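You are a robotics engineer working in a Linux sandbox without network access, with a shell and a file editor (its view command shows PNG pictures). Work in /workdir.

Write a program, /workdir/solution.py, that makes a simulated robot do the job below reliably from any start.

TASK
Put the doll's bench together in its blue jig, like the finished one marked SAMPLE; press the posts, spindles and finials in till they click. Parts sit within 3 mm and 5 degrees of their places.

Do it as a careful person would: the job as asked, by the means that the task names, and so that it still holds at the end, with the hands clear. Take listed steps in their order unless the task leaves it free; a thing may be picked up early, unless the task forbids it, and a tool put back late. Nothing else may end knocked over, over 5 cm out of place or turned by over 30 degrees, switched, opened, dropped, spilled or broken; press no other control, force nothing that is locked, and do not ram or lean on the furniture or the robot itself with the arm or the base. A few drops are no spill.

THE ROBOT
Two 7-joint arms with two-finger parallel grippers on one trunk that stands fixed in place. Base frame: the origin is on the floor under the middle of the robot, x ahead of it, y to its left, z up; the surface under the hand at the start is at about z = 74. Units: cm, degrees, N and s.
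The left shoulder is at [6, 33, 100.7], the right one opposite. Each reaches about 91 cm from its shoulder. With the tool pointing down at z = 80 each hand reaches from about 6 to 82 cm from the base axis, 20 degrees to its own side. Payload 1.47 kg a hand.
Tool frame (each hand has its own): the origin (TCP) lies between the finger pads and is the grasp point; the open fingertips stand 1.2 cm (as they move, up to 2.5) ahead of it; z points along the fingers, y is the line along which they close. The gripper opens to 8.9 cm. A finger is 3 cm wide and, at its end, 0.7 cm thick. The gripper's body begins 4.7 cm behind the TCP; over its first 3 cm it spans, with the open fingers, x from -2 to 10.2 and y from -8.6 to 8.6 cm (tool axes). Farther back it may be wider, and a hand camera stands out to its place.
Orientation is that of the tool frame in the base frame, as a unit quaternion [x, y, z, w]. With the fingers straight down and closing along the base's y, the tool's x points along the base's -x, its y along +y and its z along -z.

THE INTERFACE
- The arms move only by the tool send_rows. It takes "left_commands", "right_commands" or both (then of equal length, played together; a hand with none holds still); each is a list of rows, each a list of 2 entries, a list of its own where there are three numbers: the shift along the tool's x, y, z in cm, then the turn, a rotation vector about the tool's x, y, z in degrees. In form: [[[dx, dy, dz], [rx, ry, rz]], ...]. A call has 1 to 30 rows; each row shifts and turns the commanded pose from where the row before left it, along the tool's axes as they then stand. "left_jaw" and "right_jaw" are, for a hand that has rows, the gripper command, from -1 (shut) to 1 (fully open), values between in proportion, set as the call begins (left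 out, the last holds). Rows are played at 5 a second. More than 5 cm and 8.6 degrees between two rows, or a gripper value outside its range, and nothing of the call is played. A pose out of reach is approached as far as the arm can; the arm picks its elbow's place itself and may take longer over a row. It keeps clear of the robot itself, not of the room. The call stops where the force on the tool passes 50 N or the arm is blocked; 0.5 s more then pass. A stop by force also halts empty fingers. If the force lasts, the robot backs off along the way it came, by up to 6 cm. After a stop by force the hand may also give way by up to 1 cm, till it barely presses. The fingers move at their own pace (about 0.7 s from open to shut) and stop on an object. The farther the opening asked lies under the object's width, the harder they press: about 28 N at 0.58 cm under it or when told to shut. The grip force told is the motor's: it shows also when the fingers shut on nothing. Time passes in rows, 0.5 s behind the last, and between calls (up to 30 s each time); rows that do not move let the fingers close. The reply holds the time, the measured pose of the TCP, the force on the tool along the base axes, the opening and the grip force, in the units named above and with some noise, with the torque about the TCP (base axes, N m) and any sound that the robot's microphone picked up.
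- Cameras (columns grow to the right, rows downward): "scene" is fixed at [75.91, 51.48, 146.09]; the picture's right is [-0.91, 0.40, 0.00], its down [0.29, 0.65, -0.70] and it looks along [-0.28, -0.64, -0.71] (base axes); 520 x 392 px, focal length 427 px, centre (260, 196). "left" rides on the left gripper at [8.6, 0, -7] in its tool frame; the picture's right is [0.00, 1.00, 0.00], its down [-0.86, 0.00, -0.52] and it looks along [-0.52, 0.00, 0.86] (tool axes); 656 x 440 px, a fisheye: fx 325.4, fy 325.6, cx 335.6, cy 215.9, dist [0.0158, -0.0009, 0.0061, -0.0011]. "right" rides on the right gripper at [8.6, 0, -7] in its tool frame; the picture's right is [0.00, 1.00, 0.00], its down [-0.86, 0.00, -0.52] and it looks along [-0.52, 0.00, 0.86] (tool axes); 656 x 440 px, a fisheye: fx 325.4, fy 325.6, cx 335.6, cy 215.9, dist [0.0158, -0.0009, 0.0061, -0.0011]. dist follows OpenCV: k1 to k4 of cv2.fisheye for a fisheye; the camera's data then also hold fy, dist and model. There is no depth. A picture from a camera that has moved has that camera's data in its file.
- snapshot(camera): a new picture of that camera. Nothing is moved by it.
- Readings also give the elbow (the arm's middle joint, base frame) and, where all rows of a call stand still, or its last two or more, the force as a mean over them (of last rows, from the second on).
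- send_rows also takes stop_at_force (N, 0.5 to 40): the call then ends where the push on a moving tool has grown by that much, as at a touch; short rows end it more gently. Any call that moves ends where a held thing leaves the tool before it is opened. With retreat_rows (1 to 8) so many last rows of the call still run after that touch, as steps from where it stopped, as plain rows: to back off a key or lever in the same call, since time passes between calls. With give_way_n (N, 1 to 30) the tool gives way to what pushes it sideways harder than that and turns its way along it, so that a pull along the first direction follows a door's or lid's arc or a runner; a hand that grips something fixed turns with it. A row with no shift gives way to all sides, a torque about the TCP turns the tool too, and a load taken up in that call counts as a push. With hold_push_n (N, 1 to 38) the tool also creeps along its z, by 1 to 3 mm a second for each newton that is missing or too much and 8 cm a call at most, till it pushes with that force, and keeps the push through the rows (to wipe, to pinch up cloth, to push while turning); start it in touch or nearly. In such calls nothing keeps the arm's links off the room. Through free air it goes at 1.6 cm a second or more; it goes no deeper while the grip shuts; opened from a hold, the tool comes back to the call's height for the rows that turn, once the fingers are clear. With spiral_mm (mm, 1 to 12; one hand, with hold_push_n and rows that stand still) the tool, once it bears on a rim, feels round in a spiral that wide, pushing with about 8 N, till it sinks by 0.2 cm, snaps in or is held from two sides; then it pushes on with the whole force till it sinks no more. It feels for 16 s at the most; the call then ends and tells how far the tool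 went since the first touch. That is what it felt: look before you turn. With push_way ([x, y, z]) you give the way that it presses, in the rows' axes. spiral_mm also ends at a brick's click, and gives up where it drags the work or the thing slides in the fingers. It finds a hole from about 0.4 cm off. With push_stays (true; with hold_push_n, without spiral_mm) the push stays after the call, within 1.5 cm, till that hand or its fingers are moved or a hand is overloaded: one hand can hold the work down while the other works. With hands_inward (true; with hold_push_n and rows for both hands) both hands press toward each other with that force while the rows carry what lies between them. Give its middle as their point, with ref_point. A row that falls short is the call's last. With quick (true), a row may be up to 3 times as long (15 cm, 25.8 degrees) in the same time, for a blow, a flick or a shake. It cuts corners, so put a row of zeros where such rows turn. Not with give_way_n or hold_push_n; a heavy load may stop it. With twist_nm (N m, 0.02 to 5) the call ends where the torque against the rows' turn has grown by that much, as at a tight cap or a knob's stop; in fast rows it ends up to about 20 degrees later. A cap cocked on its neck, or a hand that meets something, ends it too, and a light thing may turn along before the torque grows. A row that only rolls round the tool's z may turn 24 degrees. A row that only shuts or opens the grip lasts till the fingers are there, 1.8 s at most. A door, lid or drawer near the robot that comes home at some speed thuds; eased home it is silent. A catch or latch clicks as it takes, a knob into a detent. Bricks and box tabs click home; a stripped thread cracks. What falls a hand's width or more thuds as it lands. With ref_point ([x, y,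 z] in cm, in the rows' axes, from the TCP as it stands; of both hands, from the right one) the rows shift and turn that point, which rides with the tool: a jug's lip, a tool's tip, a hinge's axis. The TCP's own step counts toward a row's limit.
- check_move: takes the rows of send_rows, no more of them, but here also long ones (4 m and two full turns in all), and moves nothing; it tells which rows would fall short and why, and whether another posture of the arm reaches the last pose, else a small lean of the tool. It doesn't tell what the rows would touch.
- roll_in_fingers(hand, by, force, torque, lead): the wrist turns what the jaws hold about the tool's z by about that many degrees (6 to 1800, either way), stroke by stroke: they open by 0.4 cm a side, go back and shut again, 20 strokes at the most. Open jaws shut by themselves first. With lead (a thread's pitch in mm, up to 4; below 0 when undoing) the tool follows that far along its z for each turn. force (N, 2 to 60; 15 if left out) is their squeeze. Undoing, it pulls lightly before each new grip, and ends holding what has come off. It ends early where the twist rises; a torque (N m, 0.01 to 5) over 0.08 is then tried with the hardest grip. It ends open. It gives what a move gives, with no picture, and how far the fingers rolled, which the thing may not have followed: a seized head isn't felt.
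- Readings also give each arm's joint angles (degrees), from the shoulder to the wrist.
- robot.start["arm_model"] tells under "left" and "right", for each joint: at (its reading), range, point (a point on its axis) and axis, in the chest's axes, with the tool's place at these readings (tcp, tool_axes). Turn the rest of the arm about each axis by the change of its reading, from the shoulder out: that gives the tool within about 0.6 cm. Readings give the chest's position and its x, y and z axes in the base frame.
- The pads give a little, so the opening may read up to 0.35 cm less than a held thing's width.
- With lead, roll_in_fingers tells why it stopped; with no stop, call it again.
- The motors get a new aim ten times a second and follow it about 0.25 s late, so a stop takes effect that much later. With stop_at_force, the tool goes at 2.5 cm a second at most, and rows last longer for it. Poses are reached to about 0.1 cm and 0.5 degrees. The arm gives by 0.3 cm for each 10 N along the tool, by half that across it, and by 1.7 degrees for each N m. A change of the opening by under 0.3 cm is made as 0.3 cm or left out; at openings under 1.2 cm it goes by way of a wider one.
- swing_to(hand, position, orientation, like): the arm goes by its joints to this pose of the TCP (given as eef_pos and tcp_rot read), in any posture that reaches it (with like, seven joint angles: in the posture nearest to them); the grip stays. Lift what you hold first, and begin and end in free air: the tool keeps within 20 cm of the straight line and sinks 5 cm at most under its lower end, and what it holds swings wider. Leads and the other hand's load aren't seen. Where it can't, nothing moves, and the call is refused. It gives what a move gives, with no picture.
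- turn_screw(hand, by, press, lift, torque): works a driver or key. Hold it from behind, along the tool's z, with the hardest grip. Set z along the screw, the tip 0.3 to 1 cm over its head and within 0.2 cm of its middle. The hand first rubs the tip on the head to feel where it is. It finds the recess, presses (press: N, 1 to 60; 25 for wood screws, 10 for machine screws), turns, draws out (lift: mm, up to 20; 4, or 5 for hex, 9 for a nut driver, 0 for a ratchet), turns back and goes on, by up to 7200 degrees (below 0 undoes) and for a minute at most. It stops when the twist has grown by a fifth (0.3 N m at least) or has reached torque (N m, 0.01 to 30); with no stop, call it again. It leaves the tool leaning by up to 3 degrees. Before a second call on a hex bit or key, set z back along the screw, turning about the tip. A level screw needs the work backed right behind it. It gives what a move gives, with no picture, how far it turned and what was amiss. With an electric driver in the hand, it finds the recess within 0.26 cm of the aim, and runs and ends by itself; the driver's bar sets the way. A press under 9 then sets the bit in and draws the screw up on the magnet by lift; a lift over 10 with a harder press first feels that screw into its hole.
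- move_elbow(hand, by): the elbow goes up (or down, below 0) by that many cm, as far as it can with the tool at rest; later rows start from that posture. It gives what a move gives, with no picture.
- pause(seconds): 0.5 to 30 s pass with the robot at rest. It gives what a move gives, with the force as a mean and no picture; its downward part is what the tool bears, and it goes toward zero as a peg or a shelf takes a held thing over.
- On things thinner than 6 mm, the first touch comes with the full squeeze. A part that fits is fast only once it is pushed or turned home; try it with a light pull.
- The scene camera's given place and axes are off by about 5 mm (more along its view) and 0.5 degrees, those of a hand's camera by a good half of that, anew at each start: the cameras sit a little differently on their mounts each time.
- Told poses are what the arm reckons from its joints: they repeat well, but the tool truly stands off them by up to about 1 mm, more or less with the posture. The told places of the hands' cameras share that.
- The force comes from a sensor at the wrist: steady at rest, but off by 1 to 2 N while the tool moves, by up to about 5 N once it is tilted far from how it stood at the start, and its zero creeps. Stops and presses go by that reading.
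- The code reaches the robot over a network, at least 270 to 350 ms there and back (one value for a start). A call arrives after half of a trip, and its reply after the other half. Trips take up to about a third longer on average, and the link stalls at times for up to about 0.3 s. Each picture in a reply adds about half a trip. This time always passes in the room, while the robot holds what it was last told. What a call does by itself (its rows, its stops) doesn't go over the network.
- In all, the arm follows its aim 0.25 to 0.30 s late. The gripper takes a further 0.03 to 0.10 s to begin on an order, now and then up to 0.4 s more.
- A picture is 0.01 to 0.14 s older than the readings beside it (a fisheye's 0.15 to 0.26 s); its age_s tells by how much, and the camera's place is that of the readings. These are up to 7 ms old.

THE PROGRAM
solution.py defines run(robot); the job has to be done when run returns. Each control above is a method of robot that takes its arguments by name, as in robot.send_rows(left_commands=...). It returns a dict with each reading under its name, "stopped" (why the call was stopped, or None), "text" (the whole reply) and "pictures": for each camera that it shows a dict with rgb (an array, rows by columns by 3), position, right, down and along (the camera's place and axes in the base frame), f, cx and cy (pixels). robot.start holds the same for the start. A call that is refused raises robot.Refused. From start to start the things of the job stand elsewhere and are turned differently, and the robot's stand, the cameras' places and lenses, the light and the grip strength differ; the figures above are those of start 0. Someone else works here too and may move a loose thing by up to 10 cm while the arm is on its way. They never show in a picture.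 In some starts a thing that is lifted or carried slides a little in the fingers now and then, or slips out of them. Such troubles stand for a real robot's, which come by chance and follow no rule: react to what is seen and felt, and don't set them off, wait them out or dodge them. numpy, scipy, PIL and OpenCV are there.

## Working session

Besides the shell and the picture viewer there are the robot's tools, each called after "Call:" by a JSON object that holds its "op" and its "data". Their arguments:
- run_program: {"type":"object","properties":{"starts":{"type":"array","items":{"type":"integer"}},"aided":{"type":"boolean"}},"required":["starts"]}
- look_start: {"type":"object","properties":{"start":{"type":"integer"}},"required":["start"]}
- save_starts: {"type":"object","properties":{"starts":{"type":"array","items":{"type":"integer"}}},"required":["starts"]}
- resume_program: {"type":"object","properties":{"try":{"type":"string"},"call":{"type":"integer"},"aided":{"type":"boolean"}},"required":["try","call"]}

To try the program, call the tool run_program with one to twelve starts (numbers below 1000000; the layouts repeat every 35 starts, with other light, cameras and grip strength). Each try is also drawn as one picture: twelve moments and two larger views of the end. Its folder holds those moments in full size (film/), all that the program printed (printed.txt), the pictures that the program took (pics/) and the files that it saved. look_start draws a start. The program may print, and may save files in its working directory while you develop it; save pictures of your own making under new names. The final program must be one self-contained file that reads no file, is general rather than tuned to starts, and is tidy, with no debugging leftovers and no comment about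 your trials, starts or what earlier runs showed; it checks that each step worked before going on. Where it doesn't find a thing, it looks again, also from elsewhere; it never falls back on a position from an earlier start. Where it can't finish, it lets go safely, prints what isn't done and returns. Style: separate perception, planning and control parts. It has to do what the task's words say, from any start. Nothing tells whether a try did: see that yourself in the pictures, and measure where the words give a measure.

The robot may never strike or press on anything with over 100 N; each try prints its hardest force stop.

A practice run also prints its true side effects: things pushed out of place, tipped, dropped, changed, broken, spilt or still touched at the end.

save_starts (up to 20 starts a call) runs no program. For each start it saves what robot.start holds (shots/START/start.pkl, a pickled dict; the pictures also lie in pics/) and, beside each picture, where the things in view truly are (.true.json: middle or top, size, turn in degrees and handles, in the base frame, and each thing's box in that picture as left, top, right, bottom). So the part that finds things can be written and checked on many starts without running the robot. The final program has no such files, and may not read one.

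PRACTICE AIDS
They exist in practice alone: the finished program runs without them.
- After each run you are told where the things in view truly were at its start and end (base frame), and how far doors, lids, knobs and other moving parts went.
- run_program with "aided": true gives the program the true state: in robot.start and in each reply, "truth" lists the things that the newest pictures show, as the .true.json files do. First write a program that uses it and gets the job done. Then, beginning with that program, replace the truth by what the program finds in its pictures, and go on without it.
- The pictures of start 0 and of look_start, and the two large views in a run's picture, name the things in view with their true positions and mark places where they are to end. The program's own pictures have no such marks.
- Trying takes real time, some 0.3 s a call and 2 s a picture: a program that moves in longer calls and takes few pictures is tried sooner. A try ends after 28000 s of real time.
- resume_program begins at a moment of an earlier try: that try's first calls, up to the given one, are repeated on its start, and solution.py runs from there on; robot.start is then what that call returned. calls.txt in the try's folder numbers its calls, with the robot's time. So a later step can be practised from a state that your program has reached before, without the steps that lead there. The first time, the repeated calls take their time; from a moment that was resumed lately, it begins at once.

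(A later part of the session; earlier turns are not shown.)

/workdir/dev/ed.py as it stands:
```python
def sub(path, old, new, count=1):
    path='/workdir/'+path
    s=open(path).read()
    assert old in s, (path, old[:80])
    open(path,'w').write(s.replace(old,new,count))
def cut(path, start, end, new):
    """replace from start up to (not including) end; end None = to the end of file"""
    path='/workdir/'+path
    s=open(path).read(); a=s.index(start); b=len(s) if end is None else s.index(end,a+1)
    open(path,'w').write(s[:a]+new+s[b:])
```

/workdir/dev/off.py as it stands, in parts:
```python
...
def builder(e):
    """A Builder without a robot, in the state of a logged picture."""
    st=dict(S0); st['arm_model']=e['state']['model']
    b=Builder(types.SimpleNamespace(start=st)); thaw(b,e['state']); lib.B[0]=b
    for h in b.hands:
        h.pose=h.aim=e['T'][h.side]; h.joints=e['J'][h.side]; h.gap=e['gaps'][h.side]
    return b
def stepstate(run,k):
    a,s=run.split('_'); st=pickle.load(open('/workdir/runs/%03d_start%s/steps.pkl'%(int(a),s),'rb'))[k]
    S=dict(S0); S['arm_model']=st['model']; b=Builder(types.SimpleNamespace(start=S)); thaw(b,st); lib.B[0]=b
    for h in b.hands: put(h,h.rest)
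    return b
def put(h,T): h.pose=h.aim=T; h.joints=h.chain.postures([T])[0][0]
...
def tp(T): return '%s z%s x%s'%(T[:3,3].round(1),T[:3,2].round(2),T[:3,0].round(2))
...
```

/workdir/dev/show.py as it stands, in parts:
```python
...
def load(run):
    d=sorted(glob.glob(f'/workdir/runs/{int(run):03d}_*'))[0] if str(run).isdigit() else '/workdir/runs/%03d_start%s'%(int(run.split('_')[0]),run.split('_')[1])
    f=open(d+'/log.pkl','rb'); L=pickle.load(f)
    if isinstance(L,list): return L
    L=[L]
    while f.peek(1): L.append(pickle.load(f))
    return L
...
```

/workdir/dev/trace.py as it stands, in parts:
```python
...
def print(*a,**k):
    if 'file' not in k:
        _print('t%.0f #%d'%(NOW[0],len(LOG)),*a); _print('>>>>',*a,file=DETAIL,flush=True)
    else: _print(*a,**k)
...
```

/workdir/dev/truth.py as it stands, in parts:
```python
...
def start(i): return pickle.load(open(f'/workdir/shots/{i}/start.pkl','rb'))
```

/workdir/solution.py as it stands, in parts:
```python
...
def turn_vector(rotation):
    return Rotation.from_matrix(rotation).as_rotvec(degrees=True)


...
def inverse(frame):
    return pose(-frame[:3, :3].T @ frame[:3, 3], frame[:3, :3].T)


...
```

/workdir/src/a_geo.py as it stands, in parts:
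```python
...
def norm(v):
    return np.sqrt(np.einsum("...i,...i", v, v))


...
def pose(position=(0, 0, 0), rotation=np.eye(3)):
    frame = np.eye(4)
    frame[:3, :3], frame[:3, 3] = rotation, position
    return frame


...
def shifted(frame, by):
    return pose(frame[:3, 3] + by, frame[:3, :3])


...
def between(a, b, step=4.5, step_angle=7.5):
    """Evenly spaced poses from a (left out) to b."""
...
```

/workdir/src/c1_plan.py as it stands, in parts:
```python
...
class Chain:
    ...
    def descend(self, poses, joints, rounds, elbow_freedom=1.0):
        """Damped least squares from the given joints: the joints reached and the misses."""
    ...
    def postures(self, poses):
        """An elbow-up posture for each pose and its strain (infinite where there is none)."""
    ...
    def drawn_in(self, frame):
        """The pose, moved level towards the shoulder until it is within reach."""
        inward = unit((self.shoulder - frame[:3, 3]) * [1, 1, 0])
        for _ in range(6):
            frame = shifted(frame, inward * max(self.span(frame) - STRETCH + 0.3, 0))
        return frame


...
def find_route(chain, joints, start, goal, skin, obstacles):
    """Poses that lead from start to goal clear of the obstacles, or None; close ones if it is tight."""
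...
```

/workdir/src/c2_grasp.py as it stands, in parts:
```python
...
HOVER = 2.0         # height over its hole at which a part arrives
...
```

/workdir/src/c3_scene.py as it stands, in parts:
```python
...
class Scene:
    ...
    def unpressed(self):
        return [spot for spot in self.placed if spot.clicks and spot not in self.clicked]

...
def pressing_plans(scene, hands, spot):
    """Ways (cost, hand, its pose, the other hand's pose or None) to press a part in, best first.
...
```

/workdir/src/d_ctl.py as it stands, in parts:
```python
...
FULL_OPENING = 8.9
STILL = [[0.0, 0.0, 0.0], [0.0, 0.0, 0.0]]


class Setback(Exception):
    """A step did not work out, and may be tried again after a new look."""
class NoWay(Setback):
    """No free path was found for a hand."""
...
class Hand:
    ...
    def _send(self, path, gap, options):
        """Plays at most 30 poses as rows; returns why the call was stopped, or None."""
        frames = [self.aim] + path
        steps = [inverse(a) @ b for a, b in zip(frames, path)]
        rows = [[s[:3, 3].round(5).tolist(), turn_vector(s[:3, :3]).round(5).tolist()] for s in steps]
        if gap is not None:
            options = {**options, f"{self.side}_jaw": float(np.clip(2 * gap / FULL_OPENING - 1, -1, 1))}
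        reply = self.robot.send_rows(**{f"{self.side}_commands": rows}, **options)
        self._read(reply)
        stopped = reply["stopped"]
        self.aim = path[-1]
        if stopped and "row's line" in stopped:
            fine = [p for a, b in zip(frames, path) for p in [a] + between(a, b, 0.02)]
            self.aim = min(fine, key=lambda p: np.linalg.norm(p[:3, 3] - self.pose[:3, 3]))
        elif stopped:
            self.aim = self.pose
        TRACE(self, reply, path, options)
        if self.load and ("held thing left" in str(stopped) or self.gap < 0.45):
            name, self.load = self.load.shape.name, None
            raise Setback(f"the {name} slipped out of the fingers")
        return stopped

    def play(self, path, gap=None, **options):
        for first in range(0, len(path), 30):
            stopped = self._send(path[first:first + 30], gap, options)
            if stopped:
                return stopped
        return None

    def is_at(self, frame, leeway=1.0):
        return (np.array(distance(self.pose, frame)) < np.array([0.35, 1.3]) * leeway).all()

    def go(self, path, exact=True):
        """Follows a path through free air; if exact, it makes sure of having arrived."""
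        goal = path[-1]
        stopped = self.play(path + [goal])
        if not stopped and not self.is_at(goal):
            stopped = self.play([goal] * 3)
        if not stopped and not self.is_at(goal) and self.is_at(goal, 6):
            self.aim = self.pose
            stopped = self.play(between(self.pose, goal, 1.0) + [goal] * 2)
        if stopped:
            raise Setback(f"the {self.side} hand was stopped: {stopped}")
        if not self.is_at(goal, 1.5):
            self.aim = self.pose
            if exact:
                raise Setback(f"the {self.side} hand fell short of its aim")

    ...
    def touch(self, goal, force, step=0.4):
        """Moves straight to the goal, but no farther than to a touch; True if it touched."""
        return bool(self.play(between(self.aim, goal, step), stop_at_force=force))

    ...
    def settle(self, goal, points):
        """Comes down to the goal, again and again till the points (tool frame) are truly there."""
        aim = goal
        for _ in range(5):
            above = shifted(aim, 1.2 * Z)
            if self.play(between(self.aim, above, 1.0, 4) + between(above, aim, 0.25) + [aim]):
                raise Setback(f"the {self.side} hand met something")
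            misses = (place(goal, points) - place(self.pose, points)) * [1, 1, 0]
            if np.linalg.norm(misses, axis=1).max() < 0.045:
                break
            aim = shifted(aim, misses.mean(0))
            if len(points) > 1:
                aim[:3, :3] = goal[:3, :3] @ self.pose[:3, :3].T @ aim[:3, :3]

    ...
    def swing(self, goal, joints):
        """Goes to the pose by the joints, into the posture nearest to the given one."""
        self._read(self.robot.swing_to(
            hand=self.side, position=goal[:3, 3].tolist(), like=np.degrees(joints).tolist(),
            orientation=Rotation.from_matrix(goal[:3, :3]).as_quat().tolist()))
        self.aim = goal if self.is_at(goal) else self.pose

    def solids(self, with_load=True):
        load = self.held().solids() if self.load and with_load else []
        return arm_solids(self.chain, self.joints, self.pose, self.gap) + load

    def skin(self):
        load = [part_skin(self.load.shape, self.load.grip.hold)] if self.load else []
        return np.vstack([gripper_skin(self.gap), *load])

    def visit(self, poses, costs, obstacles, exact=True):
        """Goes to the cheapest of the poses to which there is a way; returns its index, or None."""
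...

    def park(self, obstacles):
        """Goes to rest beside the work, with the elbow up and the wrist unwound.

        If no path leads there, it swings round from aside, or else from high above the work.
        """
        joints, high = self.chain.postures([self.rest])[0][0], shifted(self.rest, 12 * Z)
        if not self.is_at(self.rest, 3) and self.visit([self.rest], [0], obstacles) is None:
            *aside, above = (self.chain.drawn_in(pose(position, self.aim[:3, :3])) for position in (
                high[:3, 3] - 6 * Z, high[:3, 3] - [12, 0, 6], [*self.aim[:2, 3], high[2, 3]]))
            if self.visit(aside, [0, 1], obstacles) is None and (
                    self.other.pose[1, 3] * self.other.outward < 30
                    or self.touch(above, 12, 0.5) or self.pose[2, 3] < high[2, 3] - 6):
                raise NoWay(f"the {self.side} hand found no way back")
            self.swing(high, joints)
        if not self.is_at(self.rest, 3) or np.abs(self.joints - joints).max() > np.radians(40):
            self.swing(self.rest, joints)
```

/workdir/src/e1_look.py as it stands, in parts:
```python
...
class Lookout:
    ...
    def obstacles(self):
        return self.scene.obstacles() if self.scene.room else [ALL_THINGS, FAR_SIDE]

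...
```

View /workdir/runs/030_start170/film.png

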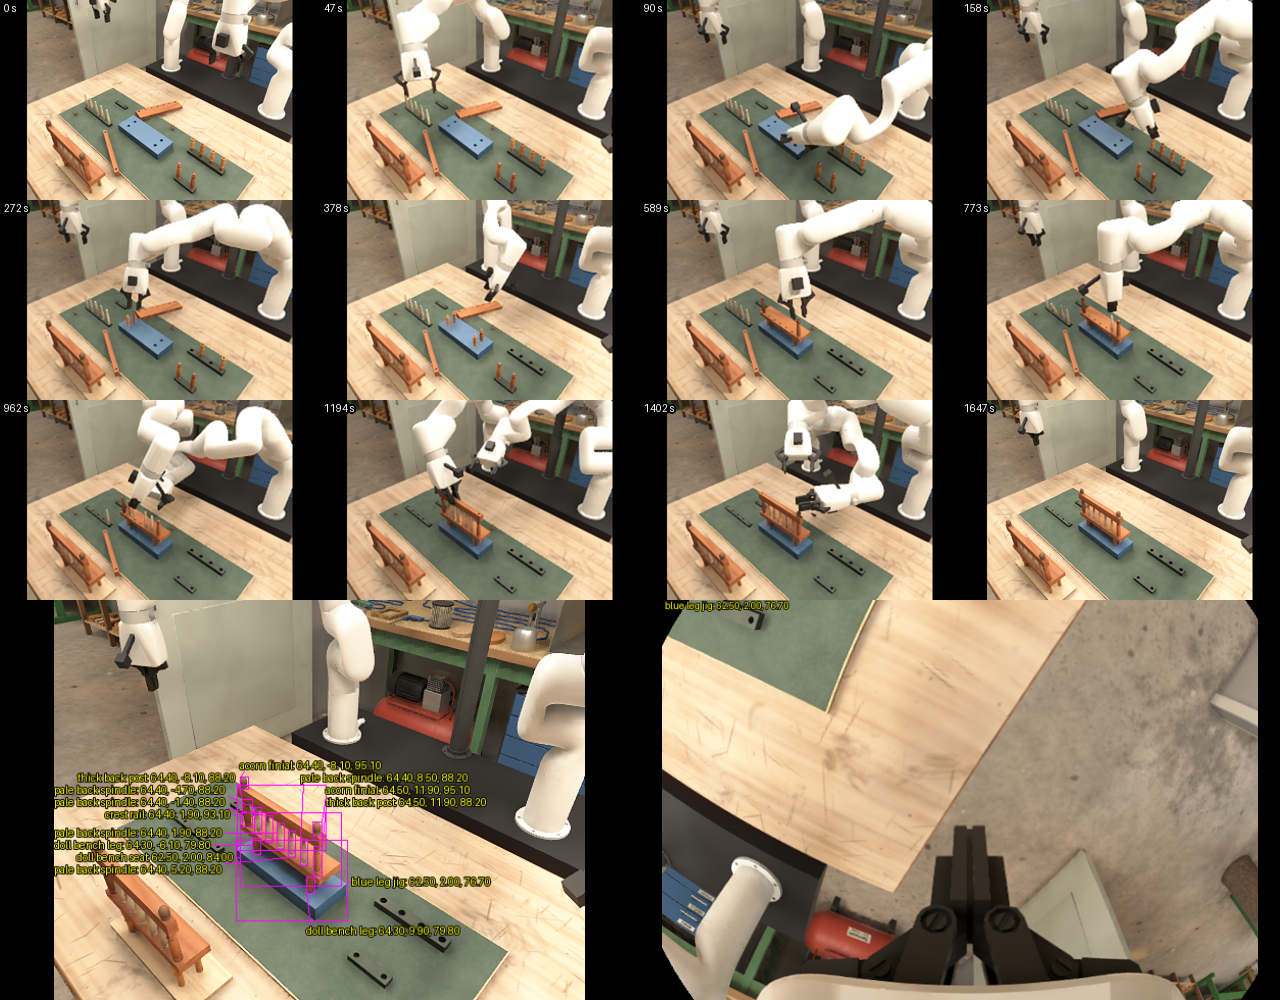

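```bash
cd /workdir && ls runs/030_start170 | head; grep -n -E ' 10(4[0-9]|5[0-9])\.[0-9]' runs/030_start170/calls.txt | cut -c1-400 | head; head -3 runs/030_start170/calls.txt | cut -c1-300; grep -rn "check_move" dev/*.py src/*.py | head; cat > dev/t38.py <<'EOF'
import glob,re,numpy as np
for f in sorted(glob.glob('/workdir/runs/02[4-9]*/detail.txt')+glob.glob('/workdir/runs/03*/detail.txt')):
    for l in open(f):
        m=re.match(r'\s+([lr]) t([\d.]+) n(\d+) p\[(.*?)\] e\[(.*?)\] a\[(.*?)\] F\[(.*?)\] g([\d.]+)(.*)',l)
        if m and 'row' not in m[9]:
            e=np.linalg.norm(np.array(m[5].split(),float)); a=np.linalg.norm(np.array(m[6].split(),float))
            if (e>2.2 or a>4): print(f.split('/')[3],l.strip()[:150])
EOF
python3 dev/t38.py
```

```text
calls.txt
detail.txt
film
film.png
log.pkl
pics
printed.txt
solution.py
steps.pkl
451:451 1043.7 s send_rows
452:452 1045.3 s send_rows
453:453 1051.2 s send_rows
454:454 1053.6 s send_rows
455:455 1055.1 s send_rows
456:456 1057.3 s send_rows
1 6.7 s send_rows
2 11.9 s send_rows
3 14.1 s send_rows
dev/e1.py:29:    print(robot.check_move(left_commands=[[[-60,0,0],[0,0,0]]]))
024_start64 l t1283.5 n30 p[ 55.14   2.26 106.85] e[-0.02 -0.24  3.29] a[0.1 0.2 0.5] F[-1.2  0.5  0.6] g8.87
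024_start64 l t1285.2 n3 p[ 55.14   2.26 106.85] e[-0.02 -0.24  3.29] a[0.1 0.2 0.5] F[-1.1  0.5  0.6] g8.87
026_start78 l t1966.8 n30 p[ 54.9    2.56 106.77] e[-0.28  0.09  3.42] a[-0.2 -0.3 -0.1] F[ 0.5 -0.3  0.4] g8.84
026_start78 l t1968.3 n3 p[ 54.89   2.54 106.82] e[-0.29  0.07  3.47] a[-0.3 -0.3 -0.1] F[ 0.4 -0.4  0.7] g8.84
026_start85 l t1665.9 n28 p[ 55.44   2.58 106.16] e[-0.06  0.11  2.51] a[ 0.  -0.2 -0.1] F[0.2 0.9 0. ] g8.88
026_start85 l t1667.4 n3 p[ 55.43   2.57 106.19] e[-0.07  0.1   2.54] a[ 0.  -0.2 -0.1] F[0.1 0.9 0. ] g8.88
027_start115 r t608.6 n4 p[77.24 -5.54 94.81] e[0.23 0.24 2.42] a[ 0.6 -2.   0.1] F[-0.9  0.4 21.2] g0.00   snap
029_start143 l t809.3 n4 p[68.46  7.84 95.04] e[ 0.66 -0.02  2.5 ] a[-0.9 -1.7  0.2] F[-0.9  0.4 25.7] g0.00   snap
029_start147 r t790.1 n4 p[69.41 -4.98 95.14] e[0.57 0.07 2.13] a[ 0.7 -1.5 -0.2] F[ 1.1  1.1 20.6] g0.00
029_start147 r t791.8 n4 p[69.39 -5.06 95.02] e[0.64 0.07 2.46] a[ 0.9 -1.7 -0.1] F[ 1.   0.9 24.8] g0.00   snap
030_start163 l t883.3 n4 p[69.19 10.44 95.  ] e[ 0.56 -0.21  2.5 ] a[-1.2 -2.1  0. ] F[ 0.   0.1 24.7] g0.00   snap
030_start170 l t1051.2 n30 p[77.71 23.74 84.45] e[  4.94  10.16 -10.45] a[-11.3 -25.6  -8.6] F[ 0.6 -0.4 -0.7] g0.00
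030_start170 l t1053.6 n8 p[67.35 14.31 86.44] e[  3.    12.21 -10.87] a[-12.8 -26.3  -8.6] F[-0.2  6.1 23.5] g0.00
030_start170 l t1055.1 n3 p[67.37 14.28 86.43] e[  3.02  12.18 -10.88] a[-12.9 -26.2  -8.4] F[ 0.7  5.3 23.6] g0.00
```

```bash
cd /workdir/dev && cat > t39.py <<'EOF'
from off import *
L=load('30_170'); b=builder(L[130]); s=b.scene; h=b.hands[0]; put(h.other,h.other.rest); h.gap=0
st=stepstate('30_170',36); lib.B[0]=b; s=b.scene=b.lookout.scene=st.scene
c,hand,tool,rest=pressing_plans(s,b.hands,s.unpressed()[0])[0]
print(hand.side,tp(h.pose),np.degrees(h.joints).round(),'goal',tp(tool),np.degrees(h.chain.postures([tool])[0]).round())
path=find_route(h.chain,h.joints,h.pose,shifted(tool,HOVER*Z),h.skin(),s.obstacles()+h.other.solids()); print(len(path))
for fr in (1.0,0.3):
  j=h.joints
  for i,f in enumerate(path):
    (j,),(m,)=h.chain.descend(f[None],j[None],20,fr)
    if i%2==0: print('  ',i,tp(f),np.degrees(j).round(),round(m,2))
EOF
OMP_NUM_THREADS=1 python3 t39.py; grep -l check_move ../runs/*/calls.txt | head -3; grep -h -i -A6 "check" ../runs/001*/printed.txt | cut -c1-900 | head -20
```

```text
left [56.4 15.6 88.2] z[ 0.49 -0.86 -0.1 ] x[ 0.05 -0.09  0.99] [ -62.   78.   55.  122. -101.  -30.    3.] goal [64.4  2.1 95.3] z[ 0.  0. -1.] x[ 0.87 -0.5   0.  ] [[28. 41.  0. 60. -0. 78. -2.]]
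38
   0 [56.4 15.6 92. ] z[ 0.49 -0.86 -0.1 ] x[ 0.05 -0.09  0.99] [ -64.   72.   59.  124. -100.  -30.    7.] 0.0
   2 [56.4 15.6 99.5] z[ 0.49 -0.86 -0.1 ] x[ 0.05 -0.09  0.99] [ -66.   61.   66.  125. -100.  -31.   19.] 0.0
   4 [ 59.2  15.8 101.4] z[ 0.54 -0.83 -0.17] x[ 0.1  -0.14  0.99] [-65.  55.  67. 122. -99. -28.  27.] 0.0
   6 [64.1 16.6 97.4] z[ 0.61 -0.73 -0.31] x[ 0.21 -0.22  0.95] [-60.  56.  64. 117. -94. -19.  26.] 0.0
   8 [68.3 17.9 93.7] z[ 0.65 -0.63 -0.44] x[ 0.32 -0.3   0.9 ] [-55.  57.  62. 111. -92.  -9.  26.] 0.0
   10 [71.7 19.4 90.4] z[ 0.66 -0.51 -0.56] x[ 0.42 -0.36  0.83] [-50.  57.  59. 106. -86.  -1.  24.] 0.0
   12 [74.4 21.  87.7] z[ 0.65 -0.39 -0.66] x[ 0.52 -0.41  0.75] [-45.  57.  57. 101. -82.   9.  23.] 0.0
   14 [76.3 22.5 85.8] z[ 0.62 -0.27 -0.74] x[ 0.61 -0.43  0.66] [-41.  57.  56.  96. -79.  18.  22.] 0.0
   16 [77.7 23.7 84.8] z[ 0.57 -0.16 -0.8 ] x[ 0.69 -0.44  0.58] [-37.  57.  54.  91. -75.  27.  21.] 0.0
   18 [78.5 24.4 84.5] z[ 0.52 -0.06 -0.85] x[ 0.76 -0.43  0.49] [-33.  58.  54.  86. -72.  36.  20.] 0.0
   20 [78.8 24.4 85. ] z[ 0.46  0.01 -0.89] x[ 0.81 -0.41  0.41] [-29.  57.  53.  81. -69.  44.  19.] 0.0
   22 [78.6 23.7 86.1] z[ 0.39  0.07 -0.92] x[ 0.86 -0.39  0.34] [-25.  57.  53.  76. -65.  53.  19.] 0.0
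   24 [77.9 22.2 87.8] z[ 0.33  0.1  -0.94] x[ 0.89 -0.37  0.27] [-20.  57.  54.  71. -62.  61.  18.] 0.0
   26 [76.7 19.9 89.9] z[ 0.27  0.11 -0.96] x[ 0.91 -0.36  0.21] [-16.  57.  54.  66. -59.  69.  17.] 0.0
   28 [75.  16.9 92.4] z[ 0.2   0.11 -0.97] x[ 0.92 -0.36  0.15] [-12.  56.  56.  61. -56.  76.  16.] 0.0
   30 [72.6 13.3 95.2] z[ 0.15  0.09 -0.99] x[ 0.92 -0.38  0.1 ] [ -7.  55.  57.  56. -53.  84.  15.] 0.0
   32 [69.5  9.1 98.3] z[ 0.09  0.06 -0.99] x[ 0.91 -0.41  0.06] [ -3.  54.  59.  51. -50.  90.  15.] 0.0
   34 [ 65.7   4.8 101.6] z[ 0.03  0.02 -1.  ] x[ 0.88 -0.47  0.02] [  3.  53.  60.  46. -47.  97.  14.] 0.0
   36 [ 63.9   2.3 100.3] z[-0.  0. -1.] x[ 0.87 -0.5   0.  ] [  2.  53.  62.  50. -45.  96.  15.] 0.0
   0 [56.4 15.6 92. ] z[ 0.49 -0.86 -0.1 ] x[ 0.05 -0.09  0.99] [-62.  70.  57. 125. -97. -32.   5.] 0.0
   2 [56.4 15.6 99.5] z[ 0.49 -0.86 -0.1 ] x[ 0.05 -0.09  0.99] [-62.  53.  60. 126. -93. -39.  17.] 0.0
   4 [ 59.2  15.8 101.4] z[ 0.54 -0.83 -0.17] x[ 0.1  -0.14  0.99] [-60.  47.  61. 122. -92. -36.  25.] 0.0
   6 [64.1 16.6 97.4] z[ 0.61 -0.73 -0.31] x[ 0.21 -0.22  0.95] [-57.  51.  60. 117. -89. -24.  25.] 0.0
   8 [68.3 17.9 93.7] z[ 0.65 -0.63 -0.44] x[ 0.32 -0.3   0.9 ] [-53.  53.  58. 112. -87. -13.  24.] 0.0
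   10 [71.7 19.4 90.4] z[ 0.66 -0.51 -0.56] x[ 0.42 -0.36  0.83] [-49.  56.  58. 106. -85.  -2.  24.] 0.0
   12 [74.4 21.  87.7] z[ 0.65 -0.39 -0.66] x[ 0.52 -0.41  0.75] [-46.  57.  57. 101. -83.   9.  23.] 0.0
   14 [76.3 22.5 85.8] z[ 0.62 -0.27 -0.74] x[ 0.61 -0.43  0.66] [-42.  58.  57.  96. -80.  19.  23.] 0.0
   16 [77.7 23.7 84.8] z[ 0.57 -0.16 -0.8 ] x[ 0.69 -0.44  0.58] [-38.  59.  57.  91. -77.  28.  22.] 0.0
   18 [78.5 24.4 84.5] z[ 0.52 -0.06 -0.85] x[ 0.76 -0.43  0.49] [-34.  59.  56.  86. -75.  38.  21.] 0.0
   20 [78.8 24.4 85. ] z[ 0.46  0.01 -0.89] x[ 0.81 -0.41  0.41] [-30.  59.  56.  80. -72.  46.  20.] 0.0
   22 [78.6 23.7 86.1] z[ 0.39  0.07 -0.92] x[ 0.86 -0.39  0.34] [-26.  59.  56.  75. -68.  55.  19.] 0.0
   24 [77.9 22.2 87.8] z[ 0.33  0.1  -0.94] x[ 0.89 -0.37  0.27] [-21.  58.  56.  70. -65.  62.  18.] 0.0
   26 [76.7 19.9 89.9] z[ 0.27  0.11 -0.96] x[ 0.91 -0.36  0.21] [-17.  57.  57.  65. -61.  70.  17.] 0.0
   28 [75.  16.9 92.4] z[ 0.2   0.11 -0.97] x[ 0.92 -0.36  0.15] [-12.  56.  57.  60. -57.  77.  16.] 0.0
   30 [72.6 13.3 95.2] z[ 0.15  0.09 -0.99] x[ 0.92 -0.38  0.1 ] [ -7.  55.  57.  56. -53.  84.  15.] 0.0
   32 [69.5  9.1 98.3] z[ 0.09  0.06 -0.99] x[ 0.91 -0.41  0.06] [ -2.  54.  57.  51. -48.  90.  14.] 0.0
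   34 [ 65.7   4.8 101.6] z[ 0.03  0.02 -1.  ] x[ 0.88 -0.47  0.02] [  3.  52.  58.  46. -44.  96.  13.] 0.0
   36 [ 63.9   2.3 100.3] z[-0.  0. -1.] x[ 0.87 -0.5   0.  ] [  3.  52.  58.  50. -42.  94.  14.] 0.0
../runs/003_start0/calls.txtgrep: ../runs/001*/printed.txt: No such file or directory
```

```bash
cd /workdir/dev && cat >> t39.py <<'EOF'
frames=[h.pose]+path
rows=[[x[:3,3].round(5).tolist(),turn_vector(x[:3,:3]).round(5).tolist()] for x in (inverse(a)@c for a,c in zip(frames,path))]
open('/workdir/solution.py','w').write('''ROWS=%r
def show(r): print({k:v for k,v in r.items() if k not in ("pictures","arm_model") and not k.startswith("right")})
def run(robot):
    print(robot.start["left_eef_pos"],robot.start["left_joint angles"])
    show(robot.check_move(left_commands=ROWS[:30]))
    show(robot.send_rows(left_commands=ROWS[:30]))
'''%rows)
EOF
OMP_NUM_THREADS=1 python3 t39.py | head -2; grep -h -i "row\|check" ../runs/003_start0/printed.txt | cut -c1-700 | head -5
```

```text
left [56.4 15.6 88.2] z[ 0.49 -0.86 -0.1 ] x[ 0.05 -0.09  0.99] [ -62.   78.   55.  122. -101.  -30.    3.] goal [64.4  2.1 95.3] z[ 0.  0. -1.] x[ 0.87 -0.5   0.  ] [[28. 41.  0. 60. -0. 78. -2.]]
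38
{'stopped': None, 'text': 'left hand would fall short: row 1 (row 1: the arm is stretched; short by 31.2 cm and 0.0 degrees; no clear posture reaches the last pose from here)', 'left hand would fall short': 'row 1 (row 1: the arm is stretched; short by 31.2 cm and 0.0 degrees; no clear posture reaches the last pose from here)', 'pictures': {}}
```

Call:
{"op": "resume_program", "data": {"try": "030_start170", "call": 452}}

```text
start 170: the program ran to its end; ended at 1053 s after 2 calls; force stops 0; side effects: none; picture: runs/031_start170/film.png
truly, at the start (base frame, cm): blue leg jig middle [62.5, 2.0, 76.7], turned -90.0 degrees; doll bench leg middle [55.0, 34.2, 79.4], turned -90.0 degrees; doll bench leg middle [55.0, 29.8, 79.4], turned -90.0 degrees; doll bench leg middle [55.0, 25.4, 79.4], turned -90.0 degrees; doll bench leg middle [55.0, 21.0, 79.4], turned -90.0 degrees; doll bench seat middle [44.6, -6.5, 75.6], turned 161.0 degrees; crest rail middle [77.3, -1.7, 76.3], turned -115.0 degrees; pale back spindle middle [68.0, -15.5, 79.6], turned -90.0 degrees; pale back spindle middle [68.0, -19.9, 79.6], turned -90.0 degrees; pale back spindle middle [68.0, -24.3, 79.6], turned -90.0 degrees; pale back spindle middle [68.0, -28.7, 79.6], turned -90.0 degrees; pale back spindle middle [68.0, -33.1, 79.6], turned -90.0 degrees; thick back post middle [68.0, 31.0, 79.6], turned -90.0 degrees; thick back post middle [68.0, 25.0, 79.6], turned -90.0 degrees; acorn finial middle [49.7, 6.5, 75.7], turned -148.0 degrees; acorn finial middle [74.4, -33.7, 75.7], turned -109.0 degrees
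truly, at the end (base frame, cm): blue leg jig middle [62.5, 2.0, 76.7], turned -90.0 degrees; doll bench leg middle [64.3, 10.0, 79.8], turned -29.0 degrees; doll bench leg middle [60.7, -6.0, 79.8], turned -179.0 degrees; doll bench leg middle [60.7, 10.0, 79.8], turned -45.0 degrees; doll bench leg middle [64.3, -6.0, 79.8], turned 165.0 degrees; doll bench seat middle [62.5, 2.0, 84.0], turned -90.0 degrees; crest rail middle [77.3, -1.7, 76.3], turned -115.0 degrees; pale back spindle middle [64.4, 2.0, 88.4], turned -104.0 degrees; pale back spindle middle [64.4, -1.3, 88.2], turned 105.0 degrees; pale back spindle middle [64.4, -4.6, 88.2], turned -18.0 degrees; pale back spindle middle [64.5, 8.6, 88.2], turned -135.0 degrees; pale back spindle middle [64.4, 5.3, 88.2], turned -120.0 degrees; thick back post middle [64.4, -8.0, 88.2], turned 30.0 degrees; thick back post middle [64.5, 12.0, 88.2], turned -120.0 degrees; acorn finial middle [49.7, 6.5, 75.7], turned -148.0 degrees; acorn finial middle [74.4, -33.7, 75.7], turned -109.0 degrees
[56.39, 15.57, 88.27] [-62.2, 77.4, 55.3, 122.3, -101.1, -30.1, 2.7]
{'stopped': None, 'text': 'every row is in reach', 'every row is in reach': ''}
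{'stopped': None, 'text': "time: 1052.5\nleft_eef_pos: [73.95, 15.23, 93.79]\nleft_tcp_rot: [0.978, -0.183, 0.078, -0.064]\nleft_contact_force: [0.9, -0.4, -0.1]\nleft_wrist_torque: [0.06, 0.15, 0.02]\nleft_finger_gap: 0.0\nleft_grasp_force: 19.5\nleft_joint angles: [-8.7, 54.5, 53.1, 58.1, -51.4, 78.8, 14.8]\nleft_elbow: [31.98, 32.71, 115.19]\nright_eef_pos: [56.12, -55.06, 100.57]\nright_tcp_rot: [0.966, 0.259, 0.001, -0.002]\nright_contact_force: [0.7, -0.9, 1.1]\nright_wrist_torque: [0.15, 0.14, 0.01]\nright_finger_gap: 2.17\nright_grasp_force: 0.1\nright_joint angles: [-7.4, 14.6, -18.9, 93.1, 5.2, 73.1, -57.3]\nright_elbow: [17.89, -36.3, 127.81]\nleft joints allow a turn about the tool's z of: [190.0, -170.0]\nchest position: [0.03, 0.02, 100.71]\nchest axes: [[1.0, 0.0, -0.0001], [0.0, 1.0, -0.0001], [0.0001, 0.0001, 1.0]]", 'time': 1052.5, 'left_eef_pos': [73.95, 15.23, 93.79], 'left_tcp_rot': [0.978, -0.183, 0.078, -0.064], 'left_contact_force': [0.9, -0.4, -0.1], 'left_wrist_torque': [0.06, 0.15, 0.02], 'left_finger_gap': 0.0, 'left_grasp_force': 19.5, 'left_joint angles': [-8.7, 54.5, 53.1, 58.1, -51.4, 78.8, 14.8], 'left_elbow': [31.98, 32.71, 115.19], "left joints allow a turn about the tool's z of": [190.0, -170.0], 'chest position': [0.03, 0.02, 100.71], 'chest axes': [[1.0, 0.0, -0.0001], [0.0, 1.0, -0.0001], [0.0001, 0.0001, 1.0]]}
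```

```bash
cd /workdir && cat > solution.py <<'EOF'
def run(robot):
    print({k:v for k,v in robot.start.items() if k not in ("pictures","arm_model","text") and not k.startswith("right")})
    print(robot.start["text"][:600])
EOF
```

```text
(no output)
```

Call:
{"op": "resume_program", "data": {"try": "030_start170", "call": 453}}

```text
start 170: the program ran to its end; ended at 1051 s after 0 calls; force stops 0; side effects: none; picture: runs/032_start170/film.png
truly, at the start (base frame, cm): blue leg jig middle [62.5, 2.0, 76.7], turned -90.0 degrees; doll bench leg middle [55.0, 34.2, 79.4], turned -90.0 degrees; doll bench leg middle [55.0, 29.8, 79.4], turned -90.0 degrees; doll bench leg middle [55.0, 25.4, 79.4], turned -90.0 degrees; doll bench leg middle [55.0, 21.0, 79.4], turned -90.0 degrees; doll bench seat middle [44.6, -6.5, 75.6], turned 161.0 degrees; crest rail middle [77.3, -1.7, 76.3], turned -115.0 degrees; pale back spindle middle [68.0, -15.5, 79.6], turned -90.0 degrees; pale back spindle middle [68.0, -19.9, 79.6], turned -90.0 degrees; pale back spindle middle [68.0, -24.3, 79.6], turned -90.0 degrees; pale back spindle middle [68.0, -28.7, 79.6], turned -90.0 degrees; pale back spindle middle [68.0, -33.1, 79.6], turned -90.0 degrees; thick back post middle [68.0, 31.0, 79.6], turned -90.0 degrees; thick back post middle [68.0, 25.0, 79.6], turned -90.0 degrees; acorn finial middle [49.7, 6.5, 75.7], turned -148.0 degrees; acorn finial middle [74.4, -33.7, 75.7], turned -109.0 degrees
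truly, at the end (base frame, cm): blue leg jig middle [62.5, 2.0, 76.7], turned -90.0 degrees; doll bench leg middle [64.3, 10.0, 79.8], turned -29.0 degrees; doll bench leg middle [60.7, -6.0, 79.8], turned -179.0 degrees; doll bench leg middle [60.7, 10.0, 79.8], turned -45.0 degrees; doll bench leg middle [64.3, -6.0, 79.8], turned 165.0 degrees; doll bench seat middle [62.5, 2.0, 84.0], turned -90.0 degrees; crest rail middle [77.3, -1.7, 76.3], turned -115.0 degrees; pale back spindle middle [64.4, 2.0, 88.4], turned -104.0 degrees; pale back spindle middle [64.4, -1.3, 88.2], turned 105.0 degrees; pale back spindle middle [64.4, -4.6, 88.2], turned -18.0 degrees; pale back spindle middle [64.5, 8.6, 88.2], turned -135.0 degrees; pale back spindle middle [64.4, 5.3, 88.2], turned -120.0 degrees; thick back post middle [64.4, -8.0, 88.2], turned 30.0 degrees; thick back post middle [64.5, 12.0, 88.2], turned -120.0 degrees; acorn finial middle [49.7, 6.5, 75.7], turned -148.0 degrees; acorn finial middle [74.4, -33.7, 75.7], turned -109.0 degrees
{'stopped': None, 'time': 1051.2, 'left_eef_pos': [77.72, 23.74, 84.44], 'left_tcp_rot': [0.924, -0.235, 0.301, 0.002], 'left_contact_force': [0.6, -0.4, -0.7], 'left_wrist_torque': [0.03, 0.0, 0.04], 'left_finger_gap': 0.0, 'left_grasp_force': 18.8, 'left_joint angles': [11.9, 73.7, -42.7, 27.1, -124.7, -53.5, 140.2], 'left_elbow': [35.3, 30.39, 105.19], 'left hand out of reach, approached as far as the arm can': 'row 18 (row 18: the arm is stretched; short by 0.6 cm and 4.0 degrees)', "left joints allow a turn about the tool's z of": [320.0, -40.0], 'chest position': [0.02, 0.01, 100.71], 'chest axes': [[1.0, -0.0001, 0.0], [0.0001, 1.0, 0.0], [0.0, 0.0, 1.0]]}
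time: 1051.2
left_eef_pos: [77.72, 23.74, 84.44]
left_tcp_rot: [0.924, -0.235, 0.301, 0.002]
left_contact_force: [0.6, -0.4, -0.7]
left_wrist_torque: [0.03, 0.0, 0.04]
left_finger_gap: 0.0
left_grasp_force: 18.8
left_joint angles: [11.9, 73.7, -42.7, 27.1, -124.7, -53.5, 140.2]
left_elbow: [35.3, 30.39, 105.19]
left hand out of reach, approached as far as the arm can: row 18 (row 18: the arm is stretched; short by 0.6 cm and 4.0 degrees)
right_eef_pos: [56.09, -55.07, 100.58]
right_tcp_rot: [0.966, 0.259, 0.001, -0.002]
right_contact_force: [0.1, -0.7, 0.6]
right_wrist_torque: [0.12, 0.05, 0.0
```

```bash
cd /workdir/dev && python3 - <<'EOF'
from ed import *
p='src/d_ctl.py'
sub(p,'''STILL = [[0.0, 0.0, 0.0], [0.0, 0.0, 0.0]]
''','''OUT_OF_REACH = "out of reach"       # told of a row that falls short, which may end the call
''')
sub(p,'''        elif stopped:
            self.aim = self.pose
''','''        elif stopped or OUT_OF_REACH in reply["text"] and not self.is_at(self.aim, 2):
            self.aim, stopped = self.pose, stopped or OUT_OF_REACH
''')
sub(p,'''        if not stopped and not self.is_at(goal) and self.is_at(goal, 6):
''','''        if stopped in (None, OUT_OF_REACH) and not self.is_at(goal) and self.is_at(goal, 6):
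''')
sub(p,'''        if stopped:
            raise Setback(f"the {self.side} hand was stopped: {stopped}")''','''        if stopped not in (None, OUT_OF_REACH):
            raise Setback(f"the {self.side} hand was stopped: {stopped}")''')
sub(p,'''        return bool(self.play(between(self.aim, goal, step), stop_at_force=force))''',
'''        return self.play(between(self.aim, goal, step), stop_at_force=force) not in (None, OUT_OF_REACH)''')
sub(p,'''raise Setback(f"the {self.side} hand met something")''','''raise Setback(f"the {self.side} hand was stopped over the hole")''')
cut(p,'    def park(self, obstacles):',None,'''    def get_clear(self, obstacles):
        """Goes aside, or else high above the work, without turning; False if it can't."""
        def moved_to(position):
            return self.chain.drawn_in(pose(position, self.aim[:3, :3]))

        aside = [moved_to(self.rest[:3, 3] + [x, 0, 6]) for x in (0, -12)]
        self.visit(aside, [0, 1], obstacles, False)
        if any(self.is_at(frame, 10) for frame in aside):
            return True
        if self.other.pose[1, 3] * self.other.outward < 30:
            return False
        self.touch(moved_to([*self.aim[:2, 3], self.rest[2, 3] + 12]), 12, 0.5)
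        return self.pose[2, 3] > self.rest[2, 3] + 6

    def park(self, obstacles):
        """Goes to rest beside the work, with the elbow up and the wrist unwound."""
        joints = self.chain.postures([self.rest])[0][0]
        if not self.is_at(self.rest, 3):
            self.visit([self.rest], [0], obstacles, False)
        if not self.is_at(self.rest, 10):
            if not self.get_clear(obstacles):
                raise NoWay(f"the {self.side} hand found no way back")
            self.swing(shifted(self.rest, 12 * Z), joints)
        if not self.is_at(self.rest, 3) or np.abs(self.joints - joints).max() > np.radians(40):
            self.swing(self.rest, joints)
''')
EOF
grep -n "STILL" ../src/*.py ../dev/trace.py ../dev/exp_drop.py; sed -n '/def _send/,/def is_at/p' ../src/d_ctl.py; sed -i 's/^Hand.go=go; Hand.swing=sw; Hand.touch.*/Hand.go=go; Hand.swing=sw; Hand.touch=lambda s,g,f,st=0:go(s,between(s.aim,g))/' t36.py; OMP_NUM_THREADS=1 timeout 500 python3 t36.py 1 100; cat exp_drop.py
```

```text
    def _send(self, path, gap, options):
        """Plays at most 30 poses as rows; returns why the call was stopped, or None."""
        frames = [self.aim] + path
        steps = [inverse(a) @ b for a, b in zip(frames, path)]
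        rows = [[s[:3, 3].round(5).tolist(), turn_vector(s[:3, :3]).round(5).tolist()] for s in steps]
        if gap is not None:
            options = {**options, f"{self.side}_jaw": float(np.clip(2 * gap / FULL_OPENING - 1, -1, 1))}
        reply = self.robot.send_rows(**{f"{self.side}_commands": rows}, **options)
        self._read(reply)
        stopped = reply["stopped"]
        self.aim = path[-1]
        if stopped and "row's line" in stopped:
            fine = [p for a, b in zip(frames, path) for p in [a] + between(a, b, 0.02)]
            self.aim = min(fine, key=lambda p: np.linalg.norm(p[:3, 3] - self.pose[:3, 3]))
        elif stopped or OUT_OF_REACH in reply["text"] and not self.is_at(self.aim, 2):
            self.aim, stopped = self.pose, stopped or OUT_OF_REACH
        TRACE(self, reply, path, options)
        if self.load and ("held thing left" in str(stopped) or self.gap < 0.45):
            name, self.load = self.load.shape.name, None
            raise Setback(f"the {name} slipped out of the fingers")
        return stopped

    def play(self, path, gap=None, **options):
        for first in range(0, len(path), 30):
            stopped = self._send(path[first:first + 30], gap, options)
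            if stopped:
                return stopped
        return None

    def is_at(self, frame, leeway=1.0):
28_147 100 neg 11 swings 0 bad 0 t90
   swing from [ 46.6   6.9 112.7] z[ 0.78 -0.   -0.63] x[-0.63 -0.   -0.78] [  72.    0.  -15.  105.  128.  -55. -170.]
28_141 200 neg 16 swings 1 bad 0 t133
   swing from [ 56.   55.  106.7] z[ 0.63 -0.   -0.78] x[0.78 0.   0.63] [-22.  -9.  -6. 125.  31.  33. -49.]
28_144 300 neg 21 swings 2 bad 0 t170
   swing from [ 59.4  -0.9 112.7] z[ 0.57  0.15 -0.81] x[-0.78 -0.21 -0.59] [  33.   55.   57.   27.   99.  -90. -170.]
   swing from [ 62.2  18.  112.7] z[ 0.23 -0.84 -0.48] x[-0.13  0.47 -0.87] [  7.  43. -31.  56. -98. -90. 170.]
28_142 400 neg 29 swings 4 bad 0 t220
# development harness: lets the load fall now and then on its way
_go=Hand.go; _rng=[None]; _plan=[None]; _count=Counter(); _truth=[None]
def go(self,path,exact=True):
    if _rng[0] is None:
        _rng[0]=np.random.default_rng(SEED+int(abs(self.robot.start['left_eef_pos'][0]*1000+self.robot.start['right_eef_pos'][1]*100)))
        names=[str(n) for n in _rng[0].permutation([s.name for s in STAGES])][:NDROPS]
        _plan[0]={n:int(_rng[0].integers(len([s for s in SPOTS if s.shape.name==n]))) for n in names}; print('drop plan',_plan[0])
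    if self.load and self.load.spot and len(path)>4 and norm(path[-1][:3,3]-self.aim[:3,3])>6:
        n=self.load.shape.name; k=_count[n]; _count[n]+=1
        if _plan[0].get(n)==k:
            m=int(_rng[0].integers(2,len(path))); self.play(path[:m]); print('HARNESS drops',n,'at',self.held().middle.round(1))
            self.play([self.aim],self.gap+0.8); self.play([self.aim],0)
            if self.load: print('HARNESS: still held',self.gap)
            return _go(self,path[m:],exact)
    return _go(self,path,exact)
Hand.go=go
_run=run
def run(robot):
    snap=robot.snapshot
    def snapshot(**k):
        r=snap(**k); TRUTH[0]=r.get('truth'); return r
    robot.snapshot=snapshot
    _run(robot)
NDROPS=3
SEED=1
```

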